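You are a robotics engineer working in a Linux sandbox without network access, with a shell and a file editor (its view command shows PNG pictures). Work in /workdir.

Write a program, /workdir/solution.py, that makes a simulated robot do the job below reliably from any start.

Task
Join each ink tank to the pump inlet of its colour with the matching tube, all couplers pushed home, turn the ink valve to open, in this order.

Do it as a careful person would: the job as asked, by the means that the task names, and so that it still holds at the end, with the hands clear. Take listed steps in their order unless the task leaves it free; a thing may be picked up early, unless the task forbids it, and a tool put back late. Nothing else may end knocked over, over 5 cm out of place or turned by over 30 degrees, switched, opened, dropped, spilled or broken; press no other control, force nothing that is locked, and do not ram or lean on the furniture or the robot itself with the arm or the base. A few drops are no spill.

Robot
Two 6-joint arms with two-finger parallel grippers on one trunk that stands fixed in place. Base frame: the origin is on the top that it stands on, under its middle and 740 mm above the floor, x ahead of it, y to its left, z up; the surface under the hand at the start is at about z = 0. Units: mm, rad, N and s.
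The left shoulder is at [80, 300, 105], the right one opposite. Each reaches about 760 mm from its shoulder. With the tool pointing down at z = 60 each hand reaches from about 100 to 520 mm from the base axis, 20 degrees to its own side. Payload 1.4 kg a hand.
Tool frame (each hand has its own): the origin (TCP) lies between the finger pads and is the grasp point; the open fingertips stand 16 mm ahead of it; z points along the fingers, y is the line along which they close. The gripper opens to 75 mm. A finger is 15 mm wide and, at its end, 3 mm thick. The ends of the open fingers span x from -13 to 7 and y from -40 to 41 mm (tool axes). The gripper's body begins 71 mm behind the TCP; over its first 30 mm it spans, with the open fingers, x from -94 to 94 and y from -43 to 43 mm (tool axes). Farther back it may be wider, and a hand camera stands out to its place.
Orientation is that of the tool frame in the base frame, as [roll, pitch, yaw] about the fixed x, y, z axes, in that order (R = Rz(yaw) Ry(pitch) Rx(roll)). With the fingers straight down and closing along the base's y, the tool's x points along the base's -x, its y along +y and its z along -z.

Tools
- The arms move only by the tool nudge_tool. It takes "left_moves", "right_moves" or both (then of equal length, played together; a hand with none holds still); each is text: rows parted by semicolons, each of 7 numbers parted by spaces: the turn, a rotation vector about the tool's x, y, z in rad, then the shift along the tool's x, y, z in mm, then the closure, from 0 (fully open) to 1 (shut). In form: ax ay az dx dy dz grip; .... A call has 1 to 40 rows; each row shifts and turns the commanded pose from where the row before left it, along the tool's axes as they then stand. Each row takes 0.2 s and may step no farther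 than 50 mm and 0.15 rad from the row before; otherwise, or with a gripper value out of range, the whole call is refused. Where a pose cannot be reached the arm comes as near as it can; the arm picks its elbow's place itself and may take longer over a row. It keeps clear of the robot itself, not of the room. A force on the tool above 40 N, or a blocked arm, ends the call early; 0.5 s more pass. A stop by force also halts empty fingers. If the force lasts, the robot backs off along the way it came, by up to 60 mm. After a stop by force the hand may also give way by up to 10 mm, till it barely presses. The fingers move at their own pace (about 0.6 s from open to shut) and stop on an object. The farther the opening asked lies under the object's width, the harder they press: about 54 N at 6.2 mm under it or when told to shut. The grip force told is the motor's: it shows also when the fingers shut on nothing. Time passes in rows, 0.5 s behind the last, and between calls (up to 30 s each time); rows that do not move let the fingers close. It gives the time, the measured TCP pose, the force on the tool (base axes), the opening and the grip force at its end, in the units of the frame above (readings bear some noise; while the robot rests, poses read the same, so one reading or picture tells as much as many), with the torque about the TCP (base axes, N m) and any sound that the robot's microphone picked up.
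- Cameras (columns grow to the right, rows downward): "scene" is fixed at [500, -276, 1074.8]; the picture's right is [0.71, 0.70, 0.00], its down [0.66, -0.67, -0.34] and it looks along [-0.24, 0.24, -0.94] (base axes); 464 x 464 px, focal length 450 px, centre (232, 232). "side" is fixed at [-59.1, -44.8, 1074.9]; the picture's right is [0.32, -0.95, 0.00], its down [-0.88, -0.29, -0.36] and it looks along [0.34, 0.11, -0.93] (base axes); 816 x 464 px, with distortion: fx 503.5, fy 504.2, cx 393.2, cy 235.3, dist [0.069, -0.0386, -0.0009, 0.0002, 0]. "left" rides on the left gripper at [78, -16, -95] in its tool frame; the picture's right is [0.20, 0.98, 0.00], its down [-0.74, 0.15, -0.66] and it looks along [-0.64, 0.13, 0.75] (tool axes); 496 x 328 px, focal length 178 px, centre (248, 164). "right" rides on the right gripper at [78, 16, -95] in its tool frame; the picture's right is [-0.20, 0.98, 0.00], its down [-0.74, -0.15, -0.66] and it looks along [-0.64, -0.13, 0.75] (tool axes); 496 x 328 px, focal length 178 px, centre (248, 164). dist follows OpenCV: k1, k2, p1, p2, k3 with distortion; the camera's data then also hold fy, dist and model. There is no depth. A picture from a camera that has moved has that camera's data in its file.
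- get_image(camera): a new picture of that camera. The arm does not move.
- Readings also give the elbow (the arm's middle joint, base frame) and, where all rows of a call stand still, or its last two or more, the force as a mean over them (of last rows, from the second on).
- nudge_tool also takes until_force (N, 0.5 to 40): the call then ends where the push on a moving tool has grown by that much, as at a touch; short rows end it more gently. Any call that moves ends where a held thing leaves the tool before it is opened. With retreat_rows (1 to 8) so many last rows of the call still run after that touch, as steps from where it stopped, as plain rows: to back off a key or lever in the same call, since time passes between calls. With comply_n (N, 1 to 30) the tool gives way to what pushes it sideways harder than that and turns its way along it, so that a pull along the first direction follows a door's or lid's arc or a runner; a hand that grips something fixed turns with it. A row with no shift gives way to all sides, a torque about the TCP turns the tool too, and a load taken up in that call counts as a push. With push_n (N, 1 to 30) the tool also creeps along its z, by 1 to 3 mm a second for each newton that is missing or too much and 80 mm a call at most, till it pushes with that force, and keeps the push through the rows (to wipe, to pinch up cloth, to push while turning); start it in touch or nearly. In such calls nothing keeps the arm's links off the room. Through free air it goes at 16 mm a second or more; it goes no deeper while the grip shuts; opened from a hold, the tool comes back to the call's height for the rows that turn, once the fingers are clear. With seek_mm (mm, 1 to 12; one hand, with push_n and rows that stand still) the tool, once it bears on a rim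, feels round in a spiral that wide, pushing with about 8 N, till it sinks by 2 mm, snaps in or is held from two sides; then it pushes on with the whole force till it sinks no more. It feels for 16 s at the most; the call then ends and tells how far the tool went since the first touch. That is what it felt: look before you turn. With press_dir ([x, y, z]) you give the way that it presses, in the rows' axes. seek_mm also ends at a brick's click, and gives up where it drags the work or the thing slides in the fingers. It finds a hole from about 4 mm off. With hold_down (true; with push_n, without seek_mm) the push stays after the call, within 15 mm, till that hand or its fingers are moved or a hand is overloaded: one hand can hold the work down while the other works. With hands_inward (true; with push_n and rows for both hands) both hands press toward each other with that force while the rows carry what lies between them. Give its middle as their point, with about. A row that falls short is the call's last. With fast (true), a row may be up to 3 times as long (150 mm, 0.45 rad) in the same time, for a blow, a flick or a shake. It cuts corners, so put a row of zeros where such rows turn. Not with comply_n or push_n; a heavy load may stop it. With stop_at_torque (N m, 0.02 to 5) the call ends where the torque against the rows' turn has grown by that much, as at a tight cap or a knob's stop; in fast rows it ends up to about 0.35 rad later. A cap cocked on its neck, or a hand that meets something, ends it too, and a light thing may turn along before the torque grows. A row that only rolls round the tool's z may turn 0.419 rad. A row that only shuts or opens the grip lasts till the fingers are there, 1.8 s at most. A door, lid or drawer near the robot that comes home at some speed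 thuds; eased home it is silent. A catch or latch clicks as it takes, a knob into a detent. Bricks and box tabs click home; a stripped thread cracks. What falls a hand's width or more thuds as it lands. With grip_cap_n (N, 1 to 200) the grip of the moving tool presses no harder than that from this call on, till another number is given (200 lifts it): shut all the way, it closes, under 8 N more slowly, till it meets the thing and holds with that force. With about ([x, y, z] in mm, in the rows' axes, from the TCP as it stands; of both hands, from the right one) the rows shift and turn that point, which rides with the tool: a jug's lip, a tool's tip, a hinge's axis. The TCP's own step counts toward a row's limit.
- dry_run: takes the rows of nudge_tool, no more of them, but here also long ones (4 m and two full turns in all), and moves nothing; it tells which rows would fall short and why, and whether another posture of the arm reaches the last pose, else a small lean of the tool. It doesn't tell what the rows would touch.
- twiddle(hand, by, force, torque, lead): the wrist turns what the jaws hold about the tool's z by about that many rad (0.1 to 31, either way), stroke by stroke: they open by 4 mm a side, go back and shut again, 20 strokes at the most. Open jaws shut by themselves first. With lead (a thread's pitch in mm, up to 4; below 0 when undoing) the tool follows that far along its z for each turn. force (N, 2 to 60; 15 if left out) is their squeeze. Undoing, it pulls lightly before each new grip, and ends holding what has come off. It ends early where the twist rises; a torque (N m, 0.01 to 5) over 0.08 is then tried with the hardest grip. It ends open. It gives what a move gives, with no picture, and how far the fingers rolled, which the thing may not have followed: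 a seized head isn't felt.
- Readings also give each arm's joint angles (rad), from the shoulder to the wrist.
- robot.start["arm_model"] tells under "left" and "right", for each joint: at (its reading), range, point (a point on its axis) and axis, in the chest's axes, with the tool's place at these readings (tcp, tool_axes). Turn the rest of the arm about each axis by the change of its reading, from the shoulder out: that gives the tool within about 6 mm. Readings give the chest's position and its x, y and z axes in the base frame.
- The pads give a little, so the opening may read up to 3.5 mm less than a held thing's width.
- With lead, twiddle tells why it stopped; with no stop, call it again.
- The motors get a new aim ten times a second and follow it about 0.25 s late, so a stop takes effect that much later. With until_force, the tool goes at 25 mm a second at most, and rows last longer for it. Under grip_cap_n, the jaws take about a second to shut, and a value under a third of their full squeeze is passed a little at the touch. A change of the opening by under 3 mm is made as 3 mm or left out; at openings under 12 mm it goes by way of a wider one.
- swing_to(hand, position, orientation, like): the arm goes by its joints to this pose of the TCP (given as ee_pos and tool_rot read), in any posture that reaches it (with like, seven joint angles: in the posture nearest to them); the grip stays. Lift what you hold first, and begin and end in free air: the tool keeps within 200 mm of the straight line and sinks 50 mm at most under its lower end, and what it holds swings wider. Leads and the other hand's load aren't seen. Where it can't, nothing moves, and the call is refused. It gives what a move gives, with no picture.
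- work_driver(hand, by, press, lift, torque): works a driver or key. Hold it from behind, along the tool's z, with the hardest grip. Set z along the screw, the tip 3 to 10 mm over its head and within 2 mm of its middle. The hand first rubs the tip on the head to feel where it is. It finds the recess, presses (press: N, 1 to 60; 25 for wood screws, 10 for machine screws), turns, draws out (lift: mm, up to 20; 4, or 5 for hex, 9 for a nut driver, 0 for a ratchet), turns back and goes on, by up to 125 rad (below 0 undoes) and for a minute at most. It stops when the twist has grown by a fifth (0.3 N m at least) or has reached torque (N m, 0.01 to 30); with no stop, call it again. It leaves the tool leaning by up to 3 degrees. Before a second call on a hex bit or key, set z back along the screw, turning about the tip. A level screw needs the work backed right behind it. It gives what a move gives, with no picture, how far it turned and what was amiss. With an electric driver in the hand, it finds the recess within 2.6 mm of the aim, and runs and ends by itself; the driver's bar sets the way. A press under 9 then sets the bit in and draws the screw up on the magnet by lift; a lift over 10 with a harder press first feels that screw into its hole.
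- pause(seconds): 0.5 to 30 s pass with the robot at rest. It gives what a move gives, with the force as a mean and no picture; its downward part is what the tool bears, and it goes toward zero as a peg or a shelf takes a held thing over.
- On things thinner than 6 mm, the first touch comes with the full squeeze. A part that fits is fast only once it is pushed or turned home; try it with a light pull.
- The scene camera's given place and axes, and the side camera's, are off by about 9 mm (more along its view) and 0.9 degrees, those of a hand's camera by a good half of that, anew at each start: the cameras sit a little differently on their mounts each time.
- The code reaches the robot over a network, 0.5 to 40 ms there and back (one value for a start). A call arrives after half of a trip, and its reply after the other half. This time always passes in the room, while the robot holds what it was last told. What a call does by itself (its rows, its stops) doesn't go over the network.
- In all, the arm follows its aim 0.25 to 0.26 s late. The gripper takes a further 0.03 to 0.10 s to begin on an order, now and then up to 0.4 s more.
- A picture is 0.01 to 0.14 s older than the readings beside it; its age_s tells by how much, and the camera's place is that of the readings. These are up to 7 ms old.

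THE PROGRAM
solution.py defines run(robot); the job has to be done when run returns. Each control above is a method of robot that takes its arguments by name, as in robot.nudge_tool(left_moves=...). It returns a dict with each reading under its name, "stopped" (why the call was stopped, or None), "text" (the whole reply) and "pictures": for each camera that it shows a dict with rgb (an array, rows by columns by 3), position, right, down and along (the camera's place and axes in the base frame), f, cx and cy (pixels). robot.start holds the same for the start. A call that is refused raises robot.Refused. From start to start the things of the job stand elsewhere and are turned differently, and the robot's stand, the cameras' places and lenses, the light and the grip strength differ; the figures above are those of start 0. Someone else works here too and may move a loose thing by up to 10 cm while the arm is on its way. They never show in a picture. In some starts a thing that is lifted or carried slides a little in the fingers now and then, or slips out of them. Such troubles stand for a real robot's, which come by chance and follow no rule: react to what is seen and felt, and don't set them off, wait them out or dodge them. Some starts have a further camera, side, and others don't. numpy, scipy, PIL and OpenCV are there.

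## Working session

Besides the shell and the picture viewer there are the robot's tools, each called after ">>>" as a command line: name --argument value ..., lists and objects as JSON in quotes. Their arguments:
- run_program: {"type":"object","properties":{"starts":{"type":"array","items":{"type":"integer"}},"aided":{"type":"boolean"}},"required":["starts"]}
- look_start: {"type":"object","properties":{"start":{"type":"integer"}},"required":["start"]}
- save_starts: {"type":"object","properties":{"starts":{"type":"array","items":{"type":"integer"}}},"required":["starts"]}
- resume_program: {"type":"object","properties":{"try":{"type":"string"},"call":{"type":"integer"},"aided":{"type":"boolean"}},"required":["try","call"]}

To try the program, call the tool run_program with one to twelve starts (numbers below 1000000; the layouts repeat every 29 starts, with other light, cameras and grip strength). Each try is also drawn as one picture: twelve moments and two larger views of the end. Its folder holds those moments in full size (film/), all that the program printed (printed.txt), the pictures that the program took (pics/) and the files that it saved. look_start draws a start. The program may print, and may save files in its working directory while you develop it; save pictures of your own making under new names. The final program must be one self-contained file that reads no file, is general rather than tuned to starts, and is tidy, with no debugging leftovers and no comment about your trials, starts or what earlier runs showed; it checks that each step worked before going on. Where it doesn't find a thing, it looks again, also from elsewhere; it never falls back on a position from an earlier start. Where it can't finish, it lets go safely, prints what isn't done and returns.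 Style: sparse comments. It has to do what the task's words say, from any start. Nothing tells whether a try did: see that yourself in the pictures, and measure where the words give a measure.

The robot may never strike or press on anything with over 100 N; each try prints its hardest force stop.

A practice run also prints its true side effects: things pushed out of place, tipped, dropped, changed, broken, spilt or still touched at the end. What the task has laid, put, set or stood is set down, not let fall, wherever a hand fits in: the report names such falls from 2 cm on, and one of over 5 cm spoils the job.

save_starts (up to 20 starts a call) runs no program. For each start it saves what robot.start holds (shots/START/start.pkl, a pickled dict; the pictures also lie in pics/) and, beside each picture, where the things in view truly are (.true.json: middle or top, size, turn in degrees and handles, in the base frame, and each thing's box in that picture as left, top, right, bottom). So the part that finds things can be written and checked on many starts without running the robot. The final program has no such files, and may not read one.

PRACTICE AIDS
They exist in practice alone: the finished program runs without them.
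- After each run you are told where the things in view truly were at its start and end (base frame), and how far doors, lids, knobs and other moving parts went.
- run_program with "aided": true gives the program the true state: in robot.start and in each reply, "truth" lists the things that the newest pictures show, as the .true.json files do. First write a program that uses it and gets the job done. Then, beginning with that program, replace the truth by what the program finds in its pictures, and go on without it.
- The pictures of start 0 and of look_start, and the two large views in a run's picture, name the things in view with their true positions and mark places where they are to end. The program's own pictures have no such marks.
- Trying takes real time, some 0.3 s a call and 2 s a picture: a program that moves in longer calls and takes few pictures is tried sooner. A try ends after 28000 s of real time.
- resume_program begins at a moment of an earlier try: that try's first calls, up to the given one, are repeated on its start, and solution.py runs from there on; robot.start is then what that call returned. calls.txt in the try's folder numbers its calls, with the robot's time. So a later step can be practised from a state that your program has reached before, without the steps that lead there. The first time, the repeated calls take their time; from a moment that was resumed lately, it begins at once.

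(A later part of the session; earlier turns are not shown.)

```bash
cd /workdir; cat src/e_job.py | head -520
```

```text
class Grasp(namedtuple("Grasp", "lean turn hold along slack")):
    """The hand's lean and its turn from the coupler's heading.

    The tool point hold meets the axis at along; the hand may come to rest too high by slack.
    """

    def on(self, coupler):
        tool = tool_pose((0, 0, 0), coupler.yaw + self.turn, self.lean)
        return shifted(tool, coupler.at(self.along) - tool[:3, :3] @ self.hold)


# The gripper's body needs the greater lean to clear the tanks, and the lesser one to clear the table.
PLUG_GRASPS = [Grasp(0.63, 0, (1.5, 0, 9.5), -5, 2), Grasp(0.735, 0, (1.5, 0, 10), -8.5, 2)]
SEATED_GRASP, UNPLUG_GRASP = (Grasp(lean, 0, (1.5, 0, 9), -7, 0) for lean in (0.87, 0.8))
UPRIGHT_GRASPS = [Grasp(lean, 0, (1, 0, 12), -6, 4) for lean in (0.45, 0.15, -0.2)]
SHIFT_GRASPS = UPRIGHT_GRASPS + [grasp._replace(turn=np.pi, along=-3) for grasp in UPRIGHT_GRASPS]
TUBE_GRASPS = [Grasp(lean, turn, (1, 0, 12), 0, 3) for lean in (0.15, 0.4, 0.58) for turn in (0, np.pi)]

# "plug" takes a coupler to its socket, if need be by way of a rest on the table, where the hand takes a new grasp.
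# "shift" lays it at a spot, for a better grasp. "drag" draws a piece of a tube over the table to a spot, to get
# its couplers into the open; "pull" does so with a loose coupler, and "unplug" with a plugged one.
Step = namedtuple("Step", "kind arm part grasp spot socket rest new_grasp", defaults=[None] * 3)
# Side is 1 if the socket is the left one of its colour, else -1. Other is the coupler at the tube's other end.
Task = namedtuple("Task", "end other socket side")


def plug_pose(held, socket, offset=(0, 0, 0), lean=0.0):
    """The tool pose that brings the held coupler's nose to the socket's mouth, plus an offset and more lean."""
    turn = tool_pose((0, 0, 0), 0, np.arctan2(held.axis[2], -held.axis[0]))[:3, :3]
    turn = rot(-Y * lean) @ rot(np.cross(turn @ held.axis, X)) @ turn
    return pose(turn, socket_at(socket) + offset - turn @ held.at(NOSE_END))


def extra_lean(panel, held, socket, most):
    """The least lean that keeps the hand clear when the held coupler is home, or None."""
    for lean in np.arange(0, most, 0.01):
        if panel.clearance(plug_pose(held, socket, X * HOME_DEPTH, lean)) > 4:
            return lean
    return None


def intrusion(arches, coupler):
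    """How deep couplers lie in the ground taken by tubes that hang between these pairs of sockets."""
    deepest = np.full(coupler.centre.shape[:-1], -99.0)
    for sockets, (along, margin) in itertools.product(arches, ((-10, 36), (NOSE_END, 18))):
        half = np.ptp(SOCKET_Y[sockets]) / 2
        depth = np.sqrt(max(2 * (TUBE_LENGTH / np.pi) ** 2 - half ** 2, 0))
        x, y, _ = (coupler.at(along) - (HOME_DEPTH - NOSE_END + TAIL_END, SOCKET_Y[sockets].mean(), 0)).T
        share = (abs(np.minimum(x, 0) / (depth + margin)) ** 2.2 + abs(y / (half + margin)) ** 2.2) ** (1 / 2.2)
        deepest = np.maximum(deepest, (1 - share) * (min(depth, half) + margin))
    return deepest


def sprung(anchor, place, side):
    """A coupler at this place, turned as the tube from the anchor turns it."""
    x, y, _ = place - anchor.centre
    bow = np.interp(np.hypot(x, y), (60, 180, 240, 300), (1.57, 1.22, 1.08, 0.6))
    return Coupler(anchor.colour, place, heading(np.arctan2(y, x) - side * bow))


def landing(task):
    """About where the tube's other coupler comes to lie when the first one is plugged."""
    x, y, _ = task.other.centre - socket_at(task.socket)
    place = np.array([np.clip(x, -195, -75), SOCKET_Y[task.socket] - task.side * np.clip(-task.side * y, 120, 200), BODY_R])
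    return sprung(seated(task.end.colour, task.socket), place, -task.side)


def nearest_first(arms, y):
    return sorted(arms, key=lambda arm: -arm.side * (y + arm.model[7]))


def check_hold(arm):
    if not 11 < arm.opening < 16:
        raise Trouble(f"the {arm.name} hand does not hold the coupler")


class Insertion:
    """Feels for a socket's mouth with the held coupler, and pushes the coupler home."""

    # Force, its downward share (which spares the wrist), added lean and added yaw.
    PUSHES = ((16, 0.35, 0, 0), (20, 0.35, 0, 0), (23, 0.35, 0.02, 0), (23, 0.15, 0, 0), (26, 0.35, 0.05, 0),
              (26, 0.3, 0.02, 0.05), (26, 0.3, 0.02, -0.05), (26, 0.3, -0.04, 0), (26, 0.3, 0.05, -0.1),
              (26, 0.3, 0.05, 0.1), (28, 0.35, 0.08, 0))

    def __init__(self, arm, held, socket, lean):
        self.arm, self.held, self.socket, self.lean = arm, held, socket, lean
        self.tip, self.turn = held.at(NOSE_END), self.target(0, 0, 0)[:3, :3]
        self.grid = lattice(*[np.arange(-6, 6.1, 0.5)] * 2)
        radius = np.linalg.norm(self.grid, axis=-1)
        self.belief = np.exp(-radius ** 2 / 3) + 0.05 * np.exp(-radius ** 2 / 18)
        self.depths, arm.snapped = [], False

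    def target(self, *offset):
        return plug_pose(self.held, self.socket, offset, self.lean)

    def nose(self, tool):
        return carry(tool, self.tip) - socket_at(self.socket)

    def push(self, force, down=0.15, lean=0.0, yaw=0.0):
        self.arm.press(self.tip, rot((0, -lean, yaw)) @ self.turn, force * (X - down * Z))
        note('    push', force, self.nose(self.arm.tool), wrench(self.arm, self.tip), 'SNAP' * self.arm.snapped)  #dbg

    def drive(self):
        """Pushes harder and harder till the coupler snaps in. Fails if the nose slides off instead."""
        start, drift = self.nose(self.arm.tool), 0
        for force, down, lean, yaw in self.PUSHES:
            if not self.arm.snapped and drift < 7.5:
                self.push(force, down, lean, yaw)
                drift = np.linalg.norm((self.nose(self.arm.tool) - start)[1:])
        self.push(12)
        self.push(0)
        if drift >= 7.5 and not self.arm.snapped:
            raise Stopped(f"the {self.held.colour} coupler slid off its socket")

    def withdraw(self):
        """Pulls the coupler out of its socket. Returns it in the tool frame."""
        for force in (12, 15, 18, 22):
            self.push(-force, 0)
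            if self.nose(self.arm.tool)[0] < -5:
                self.arm.move(self.target(-40, 0, 10), pace=8)
                return self.held
        self.push(0)
        raise Trouble(f"the {self.held.colour} coupler does not come out")

    def touch(self):
        """Tries the likeliest place of the mouth. Tells whether the coupler is in the socket."""
        arm, face = self.arm, np.median(self.depths or [1.5])
        # The nose rides up a little as the push begins.
        aim = self.grid.reshape(-1, 2)[np.argmax(cv2.GaussianBlur(self.belief, (0, 0), 2.5))] - (0, 0.5)
        arm.move(self.target(face - 15.5, *aim), self.target(face - 6.5, *aim), pace=4)
        miss = np.clip(self.nose(arm.tool)[1:] - aim, -6, 6)
        arm.move(self.target(face, *(aim - miss)), pace=2.5, free=False)
        note('   touch', aim, miss, self.nose(arm.tool))  #dbg
        check_hold(arm)
        self.push(5)
        first = self.nose(arm.tool)[0]
        if first > face + 7.5:
            self.push(0)
            raise Trouble(f"the {self.held.colour} coupler has turned in the fingers")
        self.push(11)
        seen = self.nose(arm.loaded_tool(X * 11))
        note('    seen', seen)  #dbg
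        if self.nose(arm.tool)[0] > first + 2.8 or seen[0] > face + 4.5:
            self.drive()
            if arm.snapped or self.nose(arm.tool)[0] > face + 4.5:
                return True
        else:
            self.push(0)
        for place, doubt in ((seen[1:], 0.85), (aim, 0.3)):
            self.belief *= 1 - doubt * np.exp(-(np.linalg.norm(self.grid - place, axis=-1) / 1.7) ** 4)
        self.depths.append(np.clip(seen[0], -10, 4))
        arm.move(shifted(arm.tool, -12 * X), pace=6)
        return False


class Planner:
    """Chooses the next step from what a set of views shows. The greater its daring, the less room it asks for."""

    def __init__(self, arms, panel, views, history, daring):
        self.arms, self.panel, self.history, self.daring = arms, panel, history, daring
        self.scene = Scene(views, panel)
        self.untied = [tube for tube in self.scene.tubes if not tube.plugged]
        self.hanging = [panel.sockets(colour) for colour in COLOURS if not panel.free(colour)]
        self.feet = np.array([arm.foot for arm in arms])
        self.pluggers, self.effort = cache(self.pluggers), cache(self.effort)

    def tries(self, tube, kind):
        return sum(step.kind == kind for step in self.history[tube.colour])

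    def can_grasp(self, arm, grasp, part, skip, leeway=3):
        tool = grasp.on(part)
        return (self.scene.obstruction(tool, skip) < grasp.slack + leeway * self.daring ** 2
                and self.panel.clearance(tool) > 1 and arm.reaches(tool, shifted(tool, Z * 50)))

    def pluggers(self, socket):
        """The arms and grasps with which a coupler can be pushed into this socket."""
        found, model = [], Coupler(None, (0, 0, 0), X)
        for arm, grasp in itertools.product(nearest_first(self.arms, SOCKET_Y[socket]), PLUG_GRASPS):
            held = model.moved(inv(grasp.on(model)))
            lean = extra_lean(self.panel, held, socket, 0.045)
            tool = plug_pose(held, socket, X * HOME_DEPTH, lean or 0)
            if lean is not None and arm.reaches(tool, shifted(tool, (-60, 0, 50))):
                found.append((arm, grasp))
        return found

    def holds(self, grasps, part, skip):
        return [(arm, grasp) for arm in nearest_first(self.arms, part.centre[1]) for grasp in grasps
                if self.can_grasp(arm, grasp, part, skip)]

    def unease(self, coupler, arches, skip):
        """What speaks against leaving couplers where they are."""
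        x, y, _ = coupler.centre.T
        cramped = np.maximum(260 - flat_gaps(coupler.centre, self.feet).min(1).reshape(np.shape(x)), 0)
        caught = np.clip(intrusion(arches, coupler) + 12, 0, 70) * np.interp(x, (-150, 0), (2.5, 3.7))
        return (caught + 40 * self.scene.crowding(coupler, skip)
                + cramped / 2 + np.maximum(-225 - x, 0) + np.maximum(abs(y) - 480, 0))

    def plugs(self, task):
        for arm, grasp in self.pluggers(task.socket):
            if self.can_grasp(arm, grasp, task.end, self.scene.near(task.end, 30)):
                yield Step("plug", arm, task.end, grasp, landing(task), task.socket)

    def rests(self, task, skip):
        """Places on the way to the socket where a held coupler can be set down, best first."""
        mouth, rated = socket_at(task.socket), []
        for x, y in itertools.product(range(-85, -250, -20), range(-180, 181, 30)):
            free = sprung(task.other, np.array([x, mouth[1] + y, BODY_R]), task.side)
            way = free.apart(task.end) + np.linalg.norm(free.centre - mouth)
            for yaw in np.arange(-1.2, 1.3, 0.4) if 60 < free.apart(task.other) < 270 else ():
                rest, strain = Coupler(free.colour, free.centre, heading(yaw)), abs(wrapped(yaw - free.yaw))
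                rated.append((way / 5 + 25 * strain ** 2 + 10 * abs(yaw) + 80 * self.scene.crowding(rest, skip), rest))
        return [rest for _, rest in sorted(rated, key=lambda entry: entry[0])[:250]]

    def plugs_with_rest(self, task):
        moving = self.scene.near(task.end, TUBE_LENGTH / 2)
        holds = self.holds(UPRIGHT_GRASPS, task.end, self.scene.near(task.end, 30))
        ways = [(arm, grasp, new) for arm, new in self.pluggers(task.socket) for holder, grasp in holds if holder is arm]
        for rest in self.rests(task, moving) if ways else ():
            for arm, grasp, new in ways:
                if self.can_grasp(arm, new, rest, moving, 0) and self.can_grasp(arm, grasp, rest, moving, 0):
                    yield Step("plug", arm, task.end, grasp, landing(task), task.socket, rest, new)

    def spots(self, task, skip):
        """Places to lay a coupler, best first: those from which it can be plugged, however the tube turns it."""
        anchor, rated = task.other.centre, []
        tried = [task.end] + [step.spot for step in self.history[task.end.colour] if step.kind == "shift"]
        for x, apart in itertools.product(range(-85, -230, -20), range(60, 280, 20)):
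            spot = sprung(task.other, np.array([x, anchor[1] + task.side * apart, BODY_R]), task.side)
            span, haul = spot.apart(task.other), np.linalg.norm(spot.centre - socket_at(task.socket))
            if span < 275 and spot.apart(task.end) > 35:
                rated.append((self.unease(spot, self.hanging, skip) + haul / 10 + max(span - 220, 0) / 2 + 15 * abs(spot.yaw)
                              + sum(max(60 - spot.apart(other), 0) for other in tried), spot))
        rated.sort(key=lambda entry: entry[0])
        holds = list(itertools.product({arm: 0 for arm, _ in self.pluggers(task.socket)}, UPRIGHT_GRASPS))
        for turns in ((0.3, -0.3), (0,)):
            for _, spot in rated[:60]:
                outcomes = [spot.nudged(np.r_[0, 0, 0, 0, 0, turn]) for turn in turns]
                if all(any(self.can_grasp(*hold, outcome, skip) for hold in holds) for outcome in outcomes):
                    yield spot

    def shifts(self, task):
        coupler, moving = task.end, self.scene.near(task.end, TUBE_LENGTH / 2)
        holds = self.holds(SHIFT_GRASPS, coupler, self.scene.near(coupler, 30))
        for spot in self.spots(task, moving) if holds else ():
            for share, (arm, grasp) in itertools.product((1, 0.6), holds):
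                laid = Coupler(spot.colour, spot.centre, heading(share * spot.yaw))
                if self.can_grasp(arm, grasp, laid, moving):
                    yield Step("shift", arm, coupler, grasp, laid)
                    break

    def berths(self, tube, piece, arches):
        """Goals to drag a piece to, with how its couplers' lot changes and how far they turn as they trail it."""
        skip, free_ends = self.scene.near(piece), tube.ends[len(tube.plugged):]
        trailing = [end for end in free_ends if abs(end.station - piece.station) < TUBE_LENGTH / 2 + 35]
        if not trailing:
            return []
        goals = lattice(np.arange(-360, -120, 20), piece.centre[1] + np.arange(-240, 241, 20), (TUBE_R,)).reshape(-1, 3)
        pulls, lead = goals - piece.centre, piece.centre - np.mean([end.centre for end in trailing], 0)
        lengths = np.hypot(*pulls.T[:2])
        angles = wrapped(np.arctan2(pulls[:, 1], pulls[:, 0]) - np.arctan2(lead[1], lead[0]))
        turns = angles - 2 * np.arctan(np.tan(angles / 2) * np.exp(-lengths / np.linalg.norm(lead)))
        middle = abs(piece.station - TUBE_LENGTH / 2) / 2 if len(trailing) == 2 else 25
        costs, turned = lengths / 12 + 30 * abs(turns) + middle, rot(np.outer(turns, Z))
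        for end in trailing:
            outcomes = Coupler(end.colour, goals + turned @ (end.centre - piece.centre), turned @ end.axis)
            costs += self.unease(outcomes, arches, skip) - self.unease(end, arches, skip)
        for places in (goals, goals - pulls / 3, goals - 2 * pulls / 3, goals - turned @ lead / 2):
            costs += 10 * self.scene.crowding(Coupler(piece.colour, places, turned @ piece.axis), skip)
        good = (lengths > 35) & (abs(angles) < 1.4) & (flat_gaps(goals, self.feet).min(1) > 175)
        good &= ~self.scene.fenced(piece, goals)
        for anchor in tube.plugged:
            good &= flat_gaps(goals, anchor.at(TAIL_END))[:, 0] < 0.88 * piece.station
        return [(costs[k], piece, Coupler(piece.colour, goals[k], turned[k] @ piece.axis)) for k in np.flatnonzero(good)]

    def drags(self, tube, arches, worst=np.inf):
        """Ways to pull a tube's loose couplers clear of these arches, best first."""
        holds = {piece: self.holds(TUBE_GRASPS, piece, self.scene.near(piece, 45)) for piece in tube.pieces()}
        rated = [berth for piece in holds if holds[piece] for berth in self.berths(tube, piece, arches)]
        for cost, piece, spot in sorted(rated, key=lambda entry: entry[0])[:400]:
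            for arm, grasp in holds[piece] if cost < worst else ():
                skip = self.scene.near(piece)
                if self.can_grasp(arm, grasp, spot, skip):
                    way = [shifted(tool, Z * DRAG_Z) for tool in between(grasp.on(piece), grasp.on(spot), 12)]
                    if arm.reaches(*way) and all(self.scene.obstruction(tool, skip) < 3 for tool in way):
                        note('  berth', f'{cost:.0f}', piece.station)  #dbg
                        yield Step("drag", arm, piece, grasp, spot)
                        break

    def pulls(self, tube):
        """Ways to get a tube that is caught at one end into the open by its other end, best first."""
        end, other = tube.ends if tube.plugged else sorted(tube.ends, key=lambda end: intrusion(self.hanging, end))
        socket, skip, rated = abs(SOCKET_Y - end.centre[1]).argmin(), self.scene.near(end), []
        goals = lattice(np.arange(-320, -150, 20), end.centre[1] + np.arange(-210, 211, 30), (BODY_R,)).reshape(-1, 3)
        goals = goals[flat_gaps(goals, self.feet).min(1) > 175]
        if tube.plugged:
            tool = UNPLUG_GRASP.on(end)
            holds = [(arm, UNPLUG_GRASP) for arm in self.arms if arm.reaches(tool, shifted(tool, (-60, 0, 50)))]
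        else:
            holds = self.holds(SHIFT_GRASPS, end, self.scene.near(end, 30)) if end in tube.loose else []
            goals = goals[~self.scene.fenced(end, goals)]
        for goal, turn in itertools.product(goals, (0, 0.6, -0.6) if holds else ()):
            spot = Coupler(end.colour, goal, heading(end.yaw + turn))
            # A taut tube must leave the coupler backwards, or it would kink.
            longest = 400 if spot.axis @ unit(goal - other.centre) > 0.3 else 270
            if spot.apart(end) > 60 and spot.apart(other) < longest:
                rated.append((max(intrusion(self.hanging, spot), -150) + self.unease(spot, [], skip) + 20 * abs(turn), spot))
        for _, spot in sorted(rated, key=lambda entry: entry[0])[:150]:
            for arm, grasp in holds:
                if self.can_grasp(arm, grasp, spot, skip):
                    yield Step("unplug" if tube.plugged else "pull", arm, end, grasp, spot, socket)
                    break

    def tasks(self, tube):
        """What is left to do for a tube; its left end is for the left socket."""
        free, (first, second) = self.panel.free(tube.colour), tube.ends
        if len(free) == 1:
            return [Task(second, first, free[0], np.sign(SOCKET_Y[free[0]] - first.centre[1]))]
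        if np.cross(first.axis + second.axis + X / 2, first.centre - second.centre)[2] < 0:
            first, second = second, first
        return [Task(first, second, free[0], 1), Task(second, first, free[1], -1)]

    def risk(self, task, arches):
        """What speaks against beginning a tube with this task while these arches hang."""
        reach, landed = socket_at(task.socket) - task.other.centre, landing(task)
        (last,) = set(self.panel.sockets(landed.colour)) - {task.socket}
        twists = [np.arccos(landed.axis @ unit((landed.centre - arm.foot) * [1, 1, 0])) for arm, _ in self.pluggers(last)]
        return (np.interp(-task.side * reach[1], (-30, 30), (0, 150)) + max(np.linalg.norm(reach) - 200, 0) / 8
                + np.interp(intrusion(arches, landed), (0, 30), (0, 100)) + np.interp(min(twists, default=3), (1.2, 2), (0, 60)))

    def arches_beside(self, tube):
        return [self.panel.sockets(colour) for colour in COLOURS if colour != tube.colour]

    def covers(self, tube, other):
        """Whether the tube, once joined, would hang over a coupler of the other one."""
        return tube is not other and any(intrusion([self.panel.sockets(tube.colour)], end) > 5 for end in other.ends)

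    def effort(self, tube, earlier):
        """What it takes to join a tube after these others; one that they would cover is dragged aside first."""
        if any(self.covers(other, tube) for other in earlier):
            return 80 + np.interp(flat_gaps([end.centre for end in tube.ends], self.feet).min(), (260, 340), (50, 0))
        arches = self.hanging + [self.panel.sockets(other.colour) for other in earlier]
        return min(self.risk(task, arches) for task in self.tasks(tube))

    def outlook(self, tube):
        """The least effort for the other loose tubes if this one is joined first."""
        return min(sum(self.effort(other, frozenset((tube, *order[:k]))) for k, other in enumerate(order))
                   for order in itertools.permutations(set(self.untied) - {tube}))

    def options(self, tube):
        """Pairs of a cost and of steps that lead on with this tube. What has been tried often costs more."""
        tasks, base, covered = self.tasks(tube), 10 * len(self.history[tube.colour]), []
        risks = [0]
        if not tube.plugged:
            risks = [self.outlook(tube) + self.risk(task, self.hanging) for task in tasks]
            covered = [other for other in self.untied if self.covers(tube, other)]
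        for other in covered:
            yield base + min(risks) + 45 * self.tries(other, "drag"), self.drags(other, self.arches_beside(other), -10)
        base += 150 * len(covered) - 1000 * len(tube.plugged)
        # A loose tube with an end under an arch is dragged out before it is lifted, and before more arches hang.
        caught = 0 if tube.plugged else max(np.interp(intrusion(self.hanging, end), (15, 35), (0, 200)) for end in tube.ends)
        if caught > 100:
            yield 100 * self.tries(tube, "drag"), self.drags(tube, self.arches_beside(tube), -30)
        unseen = 100 * (len(tube.ends) - len(tube.plugged + tube.loose))
        for task, risk in zip(tasks, risks):
            if task.end in tube.loose and self.scene.pinning(task.end) <= self.daring:
                cost = base + risk + caught + unseen + 15 * self.scene.crowding(task.end, self.scene.near(task.end))
                note(' option', cs(task.end), 'to', SOCKET_Y[task.socket], f'cost {cost:.0f} pin', self.scene.pinning(task.end), [o.colour for o in covered])  #dbg
                yield cost + 30 * self.tries(tube, "plug"), self.plugs(task)
                yield cost + 20 + 15 * self.tries(tube, "plug"), self.plugs_with_rest(task)
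                yield cost + 50 + 25 * self.tries(tube, "shift"), self.shifts(task)
        cost = base + min(risks) + 25 * self.tries(tube, "drag")
        yield cost + 80, self.drags(tube, self.hanging, 0)
        if self.daring:
            yield cost + 200, self.drags(tube, self.hanging)
        if caught > 100 or self.daring == 2:
            yield base + min(risks) + (140 if caught else 300) + 60 * self.tries(tube, "pull"), self.pulls(tube)

    def steps(self, colours):
        """Possible steps for tubes of these colours, best first."""
        options = [option for tube in self.scene.tubes if tube.colour in colours for option in self.options(tube)]
        for _, steps in sorted(options, key=lambda option: option[0]):
            yield from itertools.islice(steps, 3)


class Job:
    def __init__(self, robot):
        self.panel = Panel()
        self.arms = [Arm(robot, name, self.panel) for name in SIDES]
        self.history = {colour: [] for colour in COLOURS}
        # For each socket that has been tried: how often to push again because no snap was heard.
        self.silent = {}

    def use(self, arm):
        for other in self.arms:
            if other is not arm:
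                other.park()
        return arm

    def find_panel(self):
        for shift in SURVEY_SHIFTS:
            with suppress(Trouble):
                views = [view for arm in self.arms[::-1] for view in self.use(arm).calibrate(*shift)]
                left, right = self.arms
                note('  panel', left.model[6:8], right.model[6:8], len(left.sightings), len(right.sightings))  #dbg
                if min(len(left.sightings), len(right.sightings)) >= 3 and abs(left.model[7] - right.model[7]) < 28:
                    colours = read_colours(views)
                    if colours:
                        self.panel.colours = colours
                        return
        raise Trouble("the sockets were not found")

    def look_from(self, arm, places):
        views = []
        for place in places:
            target = arm.leant(place)
            if target is not None:
                self.use(arm).travel(target, FULL_OPENING)
                views.append(arm.look())
        return views

    def look_along(self, arm, places):
        """Views from places given across the robot's own middle, beginning at the nearer end."""
        places = sorted(((x, y - arm.model[7], z) for x, y, z in places), key=lambda place: place[1])
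        return self.look_from(arm, places[::1 if arm.tool[1, 3] < places[len(places) // 2][1] else -1])

    def close_views(self, socket):
        """More and more views of a socket from near by."""
        y, views = SOCKET_Y[socket], []
        for place in ((-60, y, 125), (-45, y + 20, 135), (-90, y - 20, 120)):
            views += self.look_from(nearest_first(self.arms, y)[0], [place])
            yield views

    def survey(self, variant=0):
        """Views of the whole table, from other places for each variant. Notes which sockets hold a coupler."""
        back, aside = SURVEY_SHIFTS[variant % len(SURVEY_SHIFTS)]
        views = []
        for arm in sorted(self.arms, key=lambda arm: arm.parked):
            views += self.look_along(arm, [(x - back, arm.side * (y + aside), z) for x, y, z in TABLE_LOOKS])
        for socket, colour in enumerate(self.panel.colours):
            signs = (plug_signs(some, colour, socket) for some in itertools.chain([views], self.close_views(socket)))
            if socket in self.panel.plugged:
                if not any(signs):
                    note('LOST', socket)  #dbg
                    self.panel.plugged.discard(socket)
            elif socket in self.silent and next(signs) == 2:
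                note('FOUND', socket)  #dbg
                self.panel.plugged.add(socket)
        return views

    def glance(self, y):
        """Views of the table around this y."""
        arm = min(nearest_first(self.arms, y), key=lambda arm: arm.parked or arm.side * (y + arm.model[7]) < -40)
        y += arm.model[7]
        return self.look_along(arm, [(-195, y - 90, 140), (-85, y - 30, 135), (-140, y + 30, 130), (-195, y + 90, 140)])

    def choose(self, steps):
        """The first of the steps that the arm can get to without meeting the robot itself, or None."""
        for step in steps:
            if self.use(step.arm).clears_itself(*step.arm.route(step.grasp.on(step.part))):
                return step
            note('  refused', step.kind, step.arm.name, cs(step.part))  #dbg
        return None

    @staticmethod
    def approach(step, find):
        """Brings the open fingers round the step's part, finding it anew on the way down. Returns it."""
        arm, part = step.arm, step.part
        for height in (45, 20):
            above_it = shifted(step.grasp.on(part), Z * height - 8 * part.axis * np.cos(step.grasp.turn))
            if height == 45:
                arm.travel(above_it, GRASP_OPENING)
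            else:
                arm.move(above_it, pace=15)
            miss = arm.tool[:3, 3] - above_it[:3, 3]
            part = find(arm.look(), part)
            if part is None:
                raise Trouble(f"the {step.part.colour} tube is not where it was seen")
            note('  pre', height, cs(part), miss)  #dbg
            mark(part)  #dbg
        arm.settle(step.grasp.on(part), np.clip(0.6 * miss, -1.5, 1.5))
        return part

    @staticmethod
    def pick(arm, coupler):
        """Takes up the coupler that lies between the fingers. Returns it in the tool frame."""
        arm.set_opening(0)
        note('  closed', arm.opening, cs(coupler.moved(inv(arm.tool))))  #dbg
        check_hold(arm)
        held = coupler.moved(inv(arm.tool))
        arm.move(shifted(arm.tool, Z * (CARRY_Z - coupler.centre[2])), pace=15)
        check_hold(arm)
        return Coupler(held.colour, held.centre * [1, 0, 1], unit(held.axis * [1, 0, 1]))

    def drag(self, step):
        """The grip is so light that the tube slips before it can pull a plugged coupler out."""
        arm, goal = step.arm, step.grasp.on(step.spot)
        find, width = (refit, 17) if step.kind == "pull" else (refit_piece, 8)
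        self.approach(step, find)
        arm.set_opening(0, LIGHT_SQUEEZE)
        note('  pinched', arm.opening, arm.squeeze)  #dbg
        if arm.opening > width:
            # The fingertips may be rubbing on the table.
            arm.set_opening(0, 4 * LIGHT_SQUEEZE)
            note('  pinched', arm.opening, arm.squeeze)  #dbg
            arm.set_opening(0, LIGHT_SQUEEZE)
            note('  pinched', arm.opening, arm.squeeze)  #dbg
        if arm.opening > width:
            raise Trouble(f"the {arm.name} hand holds more than the tube")
        arm.move(shifted(arm.tool, Z * DRAG_Z), shifted(goal, Z * DRAG_Z), pace=15)
        arm.move(shifted(goal, Z * 5), pace=4)
        note('  dragged', arm.opening, arm.squeeze)  #dbg

    @staticmethod
    def bring(arm, held, target):
        """Carries the coupler, low and clear of the plugged ones, to a tool pose."""
        def on_the_way(tool):
            coupler = held.moved(tool)
            return shifted(tool, (min(0, CARRY_X - NOSE_END - coupler.centre[0]), 0, CARRY_Z - coupler.centre[2]))
```

```bash
cd /workdir; cat src/e_job.py | tail -n +520
```

```text
            return shifted(tool, (min(0, CARRY_X - NOSE_END - coupler.centre[0]), 0, CARRY_Z - coupler.centre[2]))

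        arm.move(*arm.sweep(on_the_way(arm.tool), on_the_way(target)), target, pace=20)

    def measure(self, arm, held, socket):
        """Finds the coupler in the fingers against the table, else against the dark face. None if it is not plain."""
        fits = []
        for offset, leans in (((CARRY_X, 0, 18), (-0.45, -0.3, -0.15)), ((-45, 0, 6), ())):
            targets = (plug_pose(held, socket, offset, lean) for lean in leans)
            clear = (target for target in targets if arm.reaches(target) and self.panel.clearance(target) > 6)
            self.bring(arm, held, next(clear, plug_pose(held, socket, offset)))
            check_hold(arm)
            fits.append(find_held(arm.look(), held))
            note('  held', cs(held), '->', cs(fits[-1]), arm.opening)  #dbg
            mark(fits[-1].moved(arm.tool))  #dbg
            if fits[-1].quality > 0.5:
                break
        best = max(fits, key=lambda fit: fit.quality)
        return best if best.quality > 0.42 else None

    def plug(self, arm, held, socket):
        for again in (False, True):
            found = self.measure(arm, held, socket)
            if again and not found:
                break
            held = found or held
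            lean = extra_lean(self.panel, held, socket, 0.095)
            if lean is None:
                raise Trouble("the hand would touch a tank")
            insertion = Insertion(arm, held, socket, lean)
            arm.move(insertion.target(-40, 0, 8), insertion.target(-16, 0, 0), pace=15)
            arm.look()
            with suppress(Stopped):
                if any(insertion.touch() for _ in range(8)):
                    return
                break
            check_hold(arm)
            arm.move(shifted(arm.tool, -25 * X), pace=8)
        raise Trouble(f"the {held.colour} coupler does not go in")

    def seize(self, arm, grasp, socket, depth):
        """Takes hold of a coupler that is in its socket."""
        coupler = seated(self.panel.colours[socket], socket, depth)
        self.use(arm).travel(shifted(grasp.on(coupler), (-15, 0, 30)), GRASP_OPENING)
        arm.look()
        arm.settle(grasp.on(coupler))
        arm.set_opening(0)
        check_hold(arm)
        return Insertion(arm, coupler.moved(inv(arm.tool)), socket, 0)

    def push_home(self, arm, socket, depth):
        try:
            self.seize(arm, SEATED_GRASP, socket, depth).drive()
        finally:
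            self.let_go(arm)
        self.silent[socket] = 0 if arm.snapped else max(self.silent[socket] - 1, 0)

    def lay(self, arm, held, grasp, spot, gap):
        """Lowers the held coupler to a gap above the spot. If it has turned in the fingers, that saves it a kink."""
        tool = grasp.on(spot)
        tool = shifted(tool, Z * max(0, spot.centre[2] + gap - held.moved(tool).centre[2]))
        self.bring(arm, held, shifted(tool, Z * 25))
        arm.move(tool, pace=8, free=False)

    def regrasp(self, arm, held, grasp):
        """Takes another grasp of a coupler that has been set down; the loosened fingers keep it from swinging."""
        laid = held.moved(arm.tool).laid(REST_CREEP)
        arm.set_opening(LOOSE_OPENING)
        arm.settle(grasp.on(laid))
        arm.look()  #dbg
        return self.pick(arm, laid)

    @staticmethod
    def let_go(arm):
        arm.set_opening(max(GRASP_OPENING, arm.opening + 8 * (arm.grip == 1)))
        back = -arm.tool[:3, 2] * [1, 1, 0]
        arm.move(shifted(arm.tool, 18 * back + 14 * Z), shifted(arm.tool, 40 * back + 50 * Z), pace=12)

    def take(self, step):
        """Does a step. If it fails, a coupler that is in the hand goes back to where it lay."""
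        note('STEP', step.kind, step.arm.name, cs(step.part), 'to', step.socket is not None and SOCKET_Y[step.socket], np.array(step.grasp[:2]), cs(step.spot), step.rest and 'REST ' + cs(step.rest), 't', step.arm.reply['t'])  #dbg
        arm, history = self.use(step.arm), self.history[step.part.colour]
        history.append(step)
        try:
            if step.kind in ("drag", "pull"):
                self.drag(step)
                return
            if step.kind == "unplug":
                held = self.seize(arm, step.grasp, step.socket, HOME_DEPTH).withdraw()
                self.panel.plugged.discard(step.socket)
                step = step._replace(part=step.spot)
            else:
                held = self.pick(arm, self.approach(step, refit))
            if step.kind != "plug":
                self.lay(arm, held, step.grasp, step.spot, 4)
                return
            if step.rest:
                self.lay(arm, held, step.grasp, step.rest, 1)
                step = step._replace(part=step.rest, grasp=step.new_grasp)
                held = self.regrasp(arm, held, step.grasp)
            self.silent[step.socket] = 3
            self.plug(arm, held, step.socket)
            self.panel.plugged.add(step.socket)
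            history.clear()
        except Trouble:
            if step.kind not in ("drag", "pull") and arm.grip == 1 and arm.opening > 2 and arm.tool[2, 3] > step.part.centre[2] + 22:
                self.lay(arm, step.part.moved(inv(step.grasp.on(step.part))), step.grasp, step.part, 11)
            raise
        finally:
            self.let_go(arm)
        if arm.snapped:
            self.silent[step.socket] = 0
        else:
            self.push_home(arm, step.socket, HOME_DEPTH - 2)

    def all_home(self):
        """Looks at every socket, and pushes in a coupler that stands out. Tells whether all were home."""
        views, sound = self.survey(), True
        for socket in sorted(self.panel.plugged):
            for some in itertools.chain([views], self.close_views(socket)):
                out = standing_out(some, self.panel.colours[socket], socket)
                if out is not None and out < 0.4:
                    break
            note('  seat', socket, self.panel.colours[socket], out, len(some) * (some is not views))  #dbg
            if self.silent[socket] or out is not None and out >= 0.4:
                arm = nearest_first(self.arms, SOCKET_Y[socket])[0]
                self.push_home(arm, socket, HOME_DEPTH - max(out or 0, 0))
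                sound &= not arm.snapped and not self.silent[socket]
        return sound and not self.unjoined()

    def unjoined(self):
        return [colour for colour in COLOURS if self.panel.free(colour)]

    def next_step(self, last):
        """Goes on with the tube of the last step if a glance shows how, else plans from the whole table."""
        colour = last and last.part.colour
        if last and len(self.history[colour]) < 3 and (len(self.panel.free(colour)) == 1 or last.kind == "shift"):
            planner = Planner(self.arms, self.panel, self.glance((last.part if last.socket in self.panel.free(colour) else last.spot).centre[1]), self.history, 0)
            step = self.choose(itertools.takewhile(lambda step: step.kind in ("plug", "shift"), planner.steps([colour])))
            planned(planner, step)  #dbg
            if step:
                return step
        for variant, daring in enumerate((0, 0, 1, 2)):
            views = self.survey(variant + sum(map(len, self.history.values())) // 6)
            begun = [colour for colour in COLOURS if len(self.panel.free(colour)) == 1]
            tried = max(len(self.history[colour]) for colour in self.unjoined())
            planner = Planner(self.arms, self.panel, views, self.history, min(max(daring, tried // 4), 2))
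            step = self.choose(planner.steps(begun if begun and daring < 2 else self.unjoined()))
            planned(planner, step)  #dbg
            if step:
                return step
        return None

    def join_tubes(self):
        step = None
        for _ in range(60):
            try:
                if not self.unjoined() and self.all_home():
                    return
                if self.unjoined():
                    step = self.next_step(step)
                    if step is None:
                        break
                    self.take(step)
            except Trouble as trouble:
                print(f"Trying again: {trouble}.")
                note('TROUBLE', trouble)  #dbg
        missing = ", ".join(self.unjoined())
        raise Trouble(f"these tubes are not joined: {missing}" if missing else "a coupler may not be home")

    def find_lever(self, arm):
        for x, y, z in ((-40, 20, 170), (-60, 0, 150), (-20, 35, 180), (-40, -20, 170)):
            for view in self.look_from(arm, [(x, y * arm.side, z)]):
                bearing = lever_bearing(view)
                note('  lever', bearing and np.degrees(bearing))  #dbg
                if bearing is not None:
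                    return bearing
        raise Trouble("the valve's lever was not found")

    def lever_hand(self):
        """An arm, and a turn of its tool, with which the fingertips can follow the lever."""
        places = [HUB + LEVER_REACH * heading(bearing) + Z * z for bearing in (-0.9, -2, -3) for z in (0, 35)]
        for lean, arm, yaw in itertools.product((0.45, 0.6, 0.75), self.arms[::-1], (0.35, 0, 0.7)):
            tools = [tool_pose(place, -arm.side * yaw, lean) for place in places]
            if arm.reaches(*tools) and min(map(self.panel.clearance, tools)) > 5:
                return arm, tools[0][:3, :3]
        raise Trouble("the valve is out of reach")

    def push_lever(self, arm, turn, bearing):
        """Pushes the lever round with the shut fingers till it meets its stop."""
        def place(angle):
            return HUB + LEVER_REACH * heading(angle) - 1.5 * Z

        def angle_now():
            return bearing_of(carry(arm.tool, pad) - HUB)

        pad, force = Z * 12, 0
        start = pose(turn, place(bearing + 0.6) - turn @ pad)
        arm.travel(shifted(start, Z * 35), 0)
        arm.move(start, pace=8)
        for _ in range(30):
            angle = angle_now()
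            arm.press(pad, turn, force * heading(angle - 0.1 - np.pi / 2), place(angle - 0.15) - carry(arm.tool, pad))
            note('    turn', force, np.degrees(angle_now()).round(), carry(arm.tool, pad), wrench(arm, pad), arm.reply['text'].split('left_ee')[0][:80], arm.reply['text'].split('chest axes')[-1][50:150])  #dbg
            if angle - angle_now() < 0.06:
                force += 1.5
            if force > (6 if angle < LEVER_OPEN + 0.5 else 14) or angle < LEVER_OPEN:
                break
        arm.press(pad, turn, 0 * X)
        back = pose(turn, place(angle_now() + 0.3) - turn @ pad)
        arm.move(back, shifted(back, Z * 45), pace=10)

    def open_valve(self):
        arm, turn = self.lever_hand()
        for _ in range(5):
            bearing = self.find_lever(arm)
            if bearing < LEVER_OPEN + 0.08:
                return
            try:
                self.push_lever(arm, turn, bearing)
            except Stopped:
                arm.move(shifted(arm.tool, Z * 45))
        raise Trouble("the valve does not turn")


def run(robot):
    job = Job(robot)
    try:
        job.find_panel()
        job.join_tubes()
        job.open_valve()
    except (Trouble, robot.Refused) as trouble:
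        print(f"Not done: {trouble}; the valve is not open.")
        note('FAILED', trouble)  #dbg
    for arm in job.arms:
        try:
            arm.park()
        except (Trouble, robot.Refused) as trouble:
            print(f"The {arm.name} arm is not drawn back: {trouble}.")
```

```bash
cd /workdir; grep -n "STEP\|TROUBLE\|LOST\|FOUND\|seat \|STOP\|tube " runs/035_start24/out.txt | cut -c1-200 | head -120
```

```text
23:[48] STEP drag left black [-225.7  -92.6    3. ] yaw 103 pit 0.0 q 0.00 to False [0.4 3.1] black [-340.    47.4    3. ] yaw 61 pit 0.0 q 0.00 None t 43.9
43:[81] STEP drag right yellow [-216.9 -173.     3. ] yaw -133 pit 0.0 q 0.00 to False [0.1 3.1] yellow [-360. -113.    3.] yaw -151 pit 0.0 q 0.00 None t 107.7
61:[114] STEP plug right white [-62.9  35.4   7.6] yaw -14 pit -0.5 q 4.79 to -180.0 [0.7 0. ] white [-75.   20.    7.5] yaw 41 pit 0.0 q 0.00 None t 140.9
79:[148] STEP plug right white [-114.4   28.8    7.1] yaw 44 pit -0.1 q 2.51 to -60.0 [0.6 0. ] white [ -75.  -180.     7.5] yaw -39 pit 0.0 q 0.00 None t 193.1
102:[191] STEP plug left cyan [-119.1  144.2    7.7] yaw -3 pit 0.4 q 3.82 to 60.0 [0.6 0. ] cyan [-117.8  208.2    7.5] yaw 55 pit 0.0 q 0.00 None t 261.4
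119:[244] STEP plug left cyan [-113.1  205.6    7.4] yaw 53 pit 0.1 q 2.04 to 300.0 [0.7 0. ] cyan [-75.  100.    7.5] yaw -41 pit 0.0 q 0.00 None t 315.6
142:[289] STEP plug left magenta [-114.4  300.     7.6] yaw 33 pit -0.2 q 3.65 to 20.0 [0.6 0. ] magenta [-149.4  220.     7.5] yaw 63 pit 0.0 q 0.00 None t 377.8
159:[320] STEP plug left magenta [-172.5  207.8    7.5] yaw 83 pit 0.0 q 2.50 to 180.0 [0.5 0. ] magenta [-75.   20.    7.5] yaw -40 pit 0.0 q 0.00 REST magenta [-165.   210.     7.5] yaw 69 pit 0.0 q
190:[381] STEP drag left black [-296.1   54.7    3. ] yaw -161 pit 0.0 q 0.00 to False [0.1 0. ] black [-300.    94.7    3. ] yaw -168 pit 0.0 q 0.00 None t 495.6
202:[414] STEP plug left black [-193.2  -44.3    7.4] yaw -60 pit -0.2 q 4.32 to 240.0 [0.7 0. ] black [-195.    40.     7.5] yaw -84 pit 0.0 q 0.00 None t 547.3
219:[445] STEP plug left black [-215.6   42.4    7.5] yaw -103 pit 0.1 q 3.39 to 100.0 [0.7 0. ] black [-75.  240.    7.5] yaw 39 pit 0.0 q 0.00 None t 601.9
239:[490] STEP plug left yellow [-208.7  -94.8    7.3] yaw -0 pit -0.4 q 3.94 to -20.0 [0.6 0. ] yellow [-195.  -169.8    7.5] yaw -78 pit 0.0 q 0.00 None t 648.5
261:[529] STEP plug right yellow [-155.6 -199.8    7.5] yaw -66 pit -0.2 q 4.12 to -300.0 [0.5 0. ] yellow [ -75.  -100.     7.5] yaw 41 pit 0.0 q 0.00 REST yellow [ -85.  -240.     7.5] yaw -23 pit 0
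286:[588] STEP shift right green [-188.7 -237.1    7.7] yaw -140 pit -0.1 q 4.16 to False [-0.2  3.1] green [-145.   -27.     7.5] yaw -5 pit 0.0 q 0.00 None t 773.0
299:[629] STEP drag left green [-144.4  -60.8    3. ] yaw 54 pit 0.0 q 0.00 to False [0.4 3.1] green [-160.    39.2    3. ] yaw 93 pit 0.0 q 0.00 None t 846.3
307:[663] STEP pull left green [-171.7   -5.3    7.5] yaw -139 pit -0.0 q 3.05 to -20.0 [0.5 0. ] green [-240.    -5.3    7.5] yaw -139 pit 0.0 q 0.00 None t 883.1
317:[696] STEP shift left green [-213.4  -23.6    7.6] yaw -146 pit -1.0 q 4.28 to False [0.5 0. ] green [-145.  -222.3    7.5] yaw -20 pit 0.0 q 0.00 None t 930.0
326:[729] STEP plug right green [-147.6 -232.9    8. ] yaw -50 pit -1.6 q 5.78 to -240.0 [0.7 0. ] green [-155.1 -120.     7.5] yaw 70 pit 0.0 q 0.00 None t 992.4
347:[846] STEP unplug right green [ -14.  -240.    44.8] yaw 0 pit 0.0 q 0.00 to -240.0 [0.8 0. ] green [-180.  -450.     7.5] yaw 34 pit 0.0 q 0.00 None t 1131.5
355:[882] STEP plug right green [-102.6 -327.6    7.6] yaw -26 pit -0.1 q 3.49 to -100.0 [0.5 0. ] green [-105.4 -300.     7.5] yaw -50 pit 0.0 q 0.00 REST green [-125.  -280.     7.5] yaw 0 pit 0.0 q
377:[966] STEP drag right green [-102.  -199.4    3.7] yaw -64 pit -0.0 q 0.00 to False [0.1 0. ] green [-140.  -299.4    3. ] yaw -60 pit 0.0 q 0.00 None t 1291.0
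385:[1071] STEP unplug left green [ -14.  -100.    44.8] yaw 0 pit 0.0 q 0.00 to -100.0 [0.8 0. ] green [-200.   -10.     7.5] yaw 0 pit 0.0 q 0.00 None t 1408.5
390:[1081]    STOP pening: 74.9
397:[1085] TROUBLE the left arm was stopped: out of reach
398:[1113] LOST 6
400:[1115] STEP plug right yellow [-160.4   -7.4    7.7] yaw 57 pit 0.2 q 2.20 to -20.0 [0.6 0. ] yellow [ -75.  -220.     7.5] yaw -41 pit 0.0 q 0.00 None t 1478.1
468:[1212] TROUBLE the yellow coupler does not go in
470:[1242] STEP plug left yellow [-144.3   -4.8    7.5] yaw 49 pit -0.2 q 3.01 to -20.0 [0.6 0. ] yellow [ -75.  -220.     7.5] yaw -41 pit 0.0 q 0.00 None t 1644.7
501:[1324] STEP drag right green [-175.8   14.8    9.6] yaw 174 pit 0.0 q 0.00 to False [0.1 3.1] green [-240.   -85.2    3. ] yaw -118 pit 0.0 q 0.00 None t 1729.5
506:[1332]    STOP stopped in row 3 (right hand): the held thing left the tool; the commanded pose is now the measured one False [-238.4  -86.4   19.5]
507:[1334] TROUBLE the right arm was stopped: stopped in row 3 (right hand): the held thing left the tool; the commanded pose is now the measured one
509:[1357] STEP drag right green [-173.3  -62.5    3. ] yaw 37 pit -0.0 q 0.00 to False [0.1 0. ] green [-260.   -62.5    3. ] yaw 32 pit 0.0 q 0.00 None t 1779.6
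516:[1390] STEP pull right green [-272.2 -108.7    7.5] yaw -11 pit -0.0 q 2.32 to -100.0 [0.1 0. ] green [-200.  -318.7    7.5] yaw -11 pit 0.0 q 0.00 None t 1826.6
526:[1423] STEP drag right green [-158.9 -173.4    3. ] yaw 28 pit 0.0 q 0.00 to False [0.1 0. ] green [-240.  -213.4    3. ] yaw 28 pit 0.0 q 0.00 None t 1873.7
534:[1456] STEP drag right green [-199.9 -193.2    3. ] yaw -139 pit -0.0 q 0.00 to False [0.1 3.1] green [-260.  -173.2    3. ] yaw -91 pit 0.0 q 0.00 None t 1922.9
542:[1490] STEP pull right green [-195.1 -256.7    7.8] yaw 51 pit 0.1 q 5.25 to -240.0 [0.1 0. ] green [-160.  -436.7    7.5] yaw 51 pit 0.0 q 0.00 None t 1975.6
552:[1523] STEP plug right green [ -87.2 -236.3    9.1] yaw 24 pit 0.1 q 1.78 to -100.0 [0.7 0. ] green [-140.4 -300.     7.5] yaw -60 pit 0.0 q 0.00 None t 2022.9
```

View /workdir/runs/035_start24/film.png

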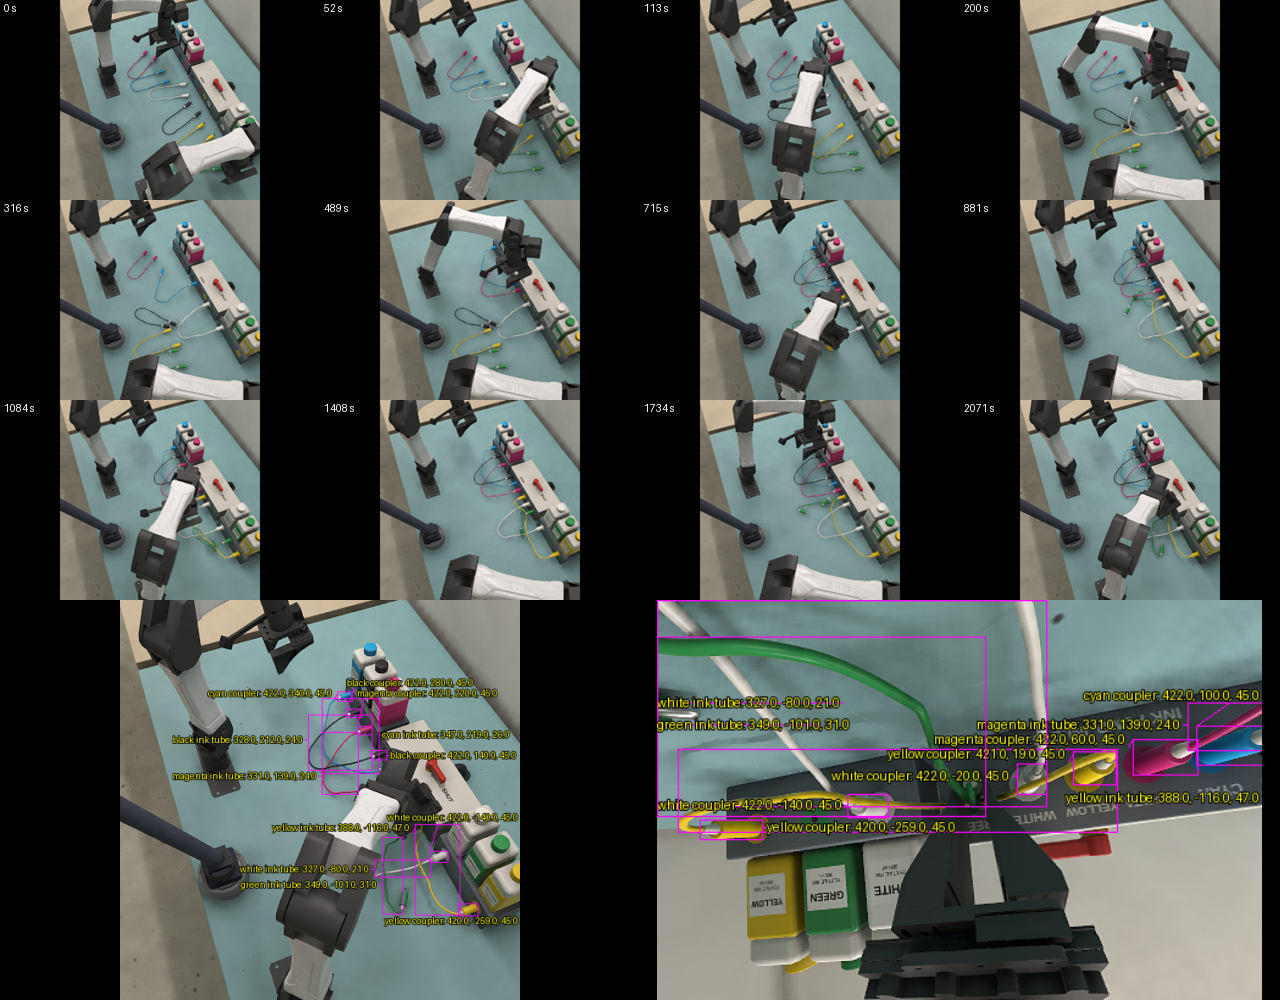

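```bash
cd /workdir; cat tr.py | head -60; python3 tr.py 035_start24 "(0,120)"; cp v/a.png v/a1.png; python3 tr.py 035_start24 "(440,700)"; cp v/a.png v/a2.png
```

```text
from mock import *
COL=dict(black=(0,0,0),cyan=(255,200,0),magenta=(255,0,255),yellow=(0,220,255),white=(255,255,255),green=(0,160,0))
cc=lambda c:(c.colour,c.centre,c.axis)
def as_plan(p,step=None):
    return dict(tubes=[(t.colour,t.line,[cc(e) for e in t.ends],len(t.plugged),len(t.loose)) for t in p.scene.tubes],daring=p.daring,step=step and (step.kind,step.arm.name,cc(step.part),cc(step.rest or step.spot),step.socket),feet=p.feet)
def plan(P,title='',k=0.6):
    W,H=int(1100*k),int(440*k)
    im=np.full((H,W,3),175,np.uint8); f=lambda p:(int((550-p[1])*k),int((25-p[0])*k)); g=lambda p:(int((550-p[1])*k),int(H-3-p[2]*k))
    cv2.line(im,f((0,333)),f((0,-333)),(60,60,60),1); cv2.line(im,(0,H-1),(W,H-1),(0,0,0),1); cv2.line(im,(0,0),(0,H),(0,0,0),1)
    for ft in P['feet']: cv2.circle(im,f(ft),int(40*k),(90,90,90),-1)
    for c,line,ends,npl,nl in P['tubes']:
        cv2.polylines(im,[np.array([f(q) for q in line])],False,COL[c],max(2,int(4*k)),cv2.LINE_AA); cv2.polylines(im,[np.array([g(q) for q in line])],False,COL[c],1)
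        for i,e in enumerate(ends):
            e=Coupler(*e)
            if i>=npl+nl: cv2.circle(im,f(e.centre),6,COL[c],1); continue
            cv2.line(im,f(e.at(-9)),f(e.at(9)),COL[c],int(13*k)); cv2.line(im,f(e.at(14)),f(e.at(25)),(90,90,90),2)
    st=P['step']
    if st:
        for e,col in ((st[2],(0,0,255)),(st[3],(255,0,0))):
            e=Coupler(*e); cv2.arrowedLine(im,f(e.at(-14)),f(e.at(25)),col,1,tipLength=.3)
        title+=f" {st[0]} {st[1]} {st[2][0]} {SOCKET_Y[st[4]] if st[4] is not None else ''}"
    cv2.putText(im,title+f" d{P['daring']}",(3,11),0,.42,(0,0,200),1)
    return im
if __name__=='__main__':
    L=pickle.load(open(f'runs/{sys.argv[1]}/log.pkl','rb')); a,b=(eval(sys.argv[2]) if len(sys.argv)>2 else (0,1e9))
    ims=[plan(p,str(e['n'])) for e in L for p in e.get('plans',[]) if a<=e['n']<=b]
    mont(ims,3,'v/a.png')
```

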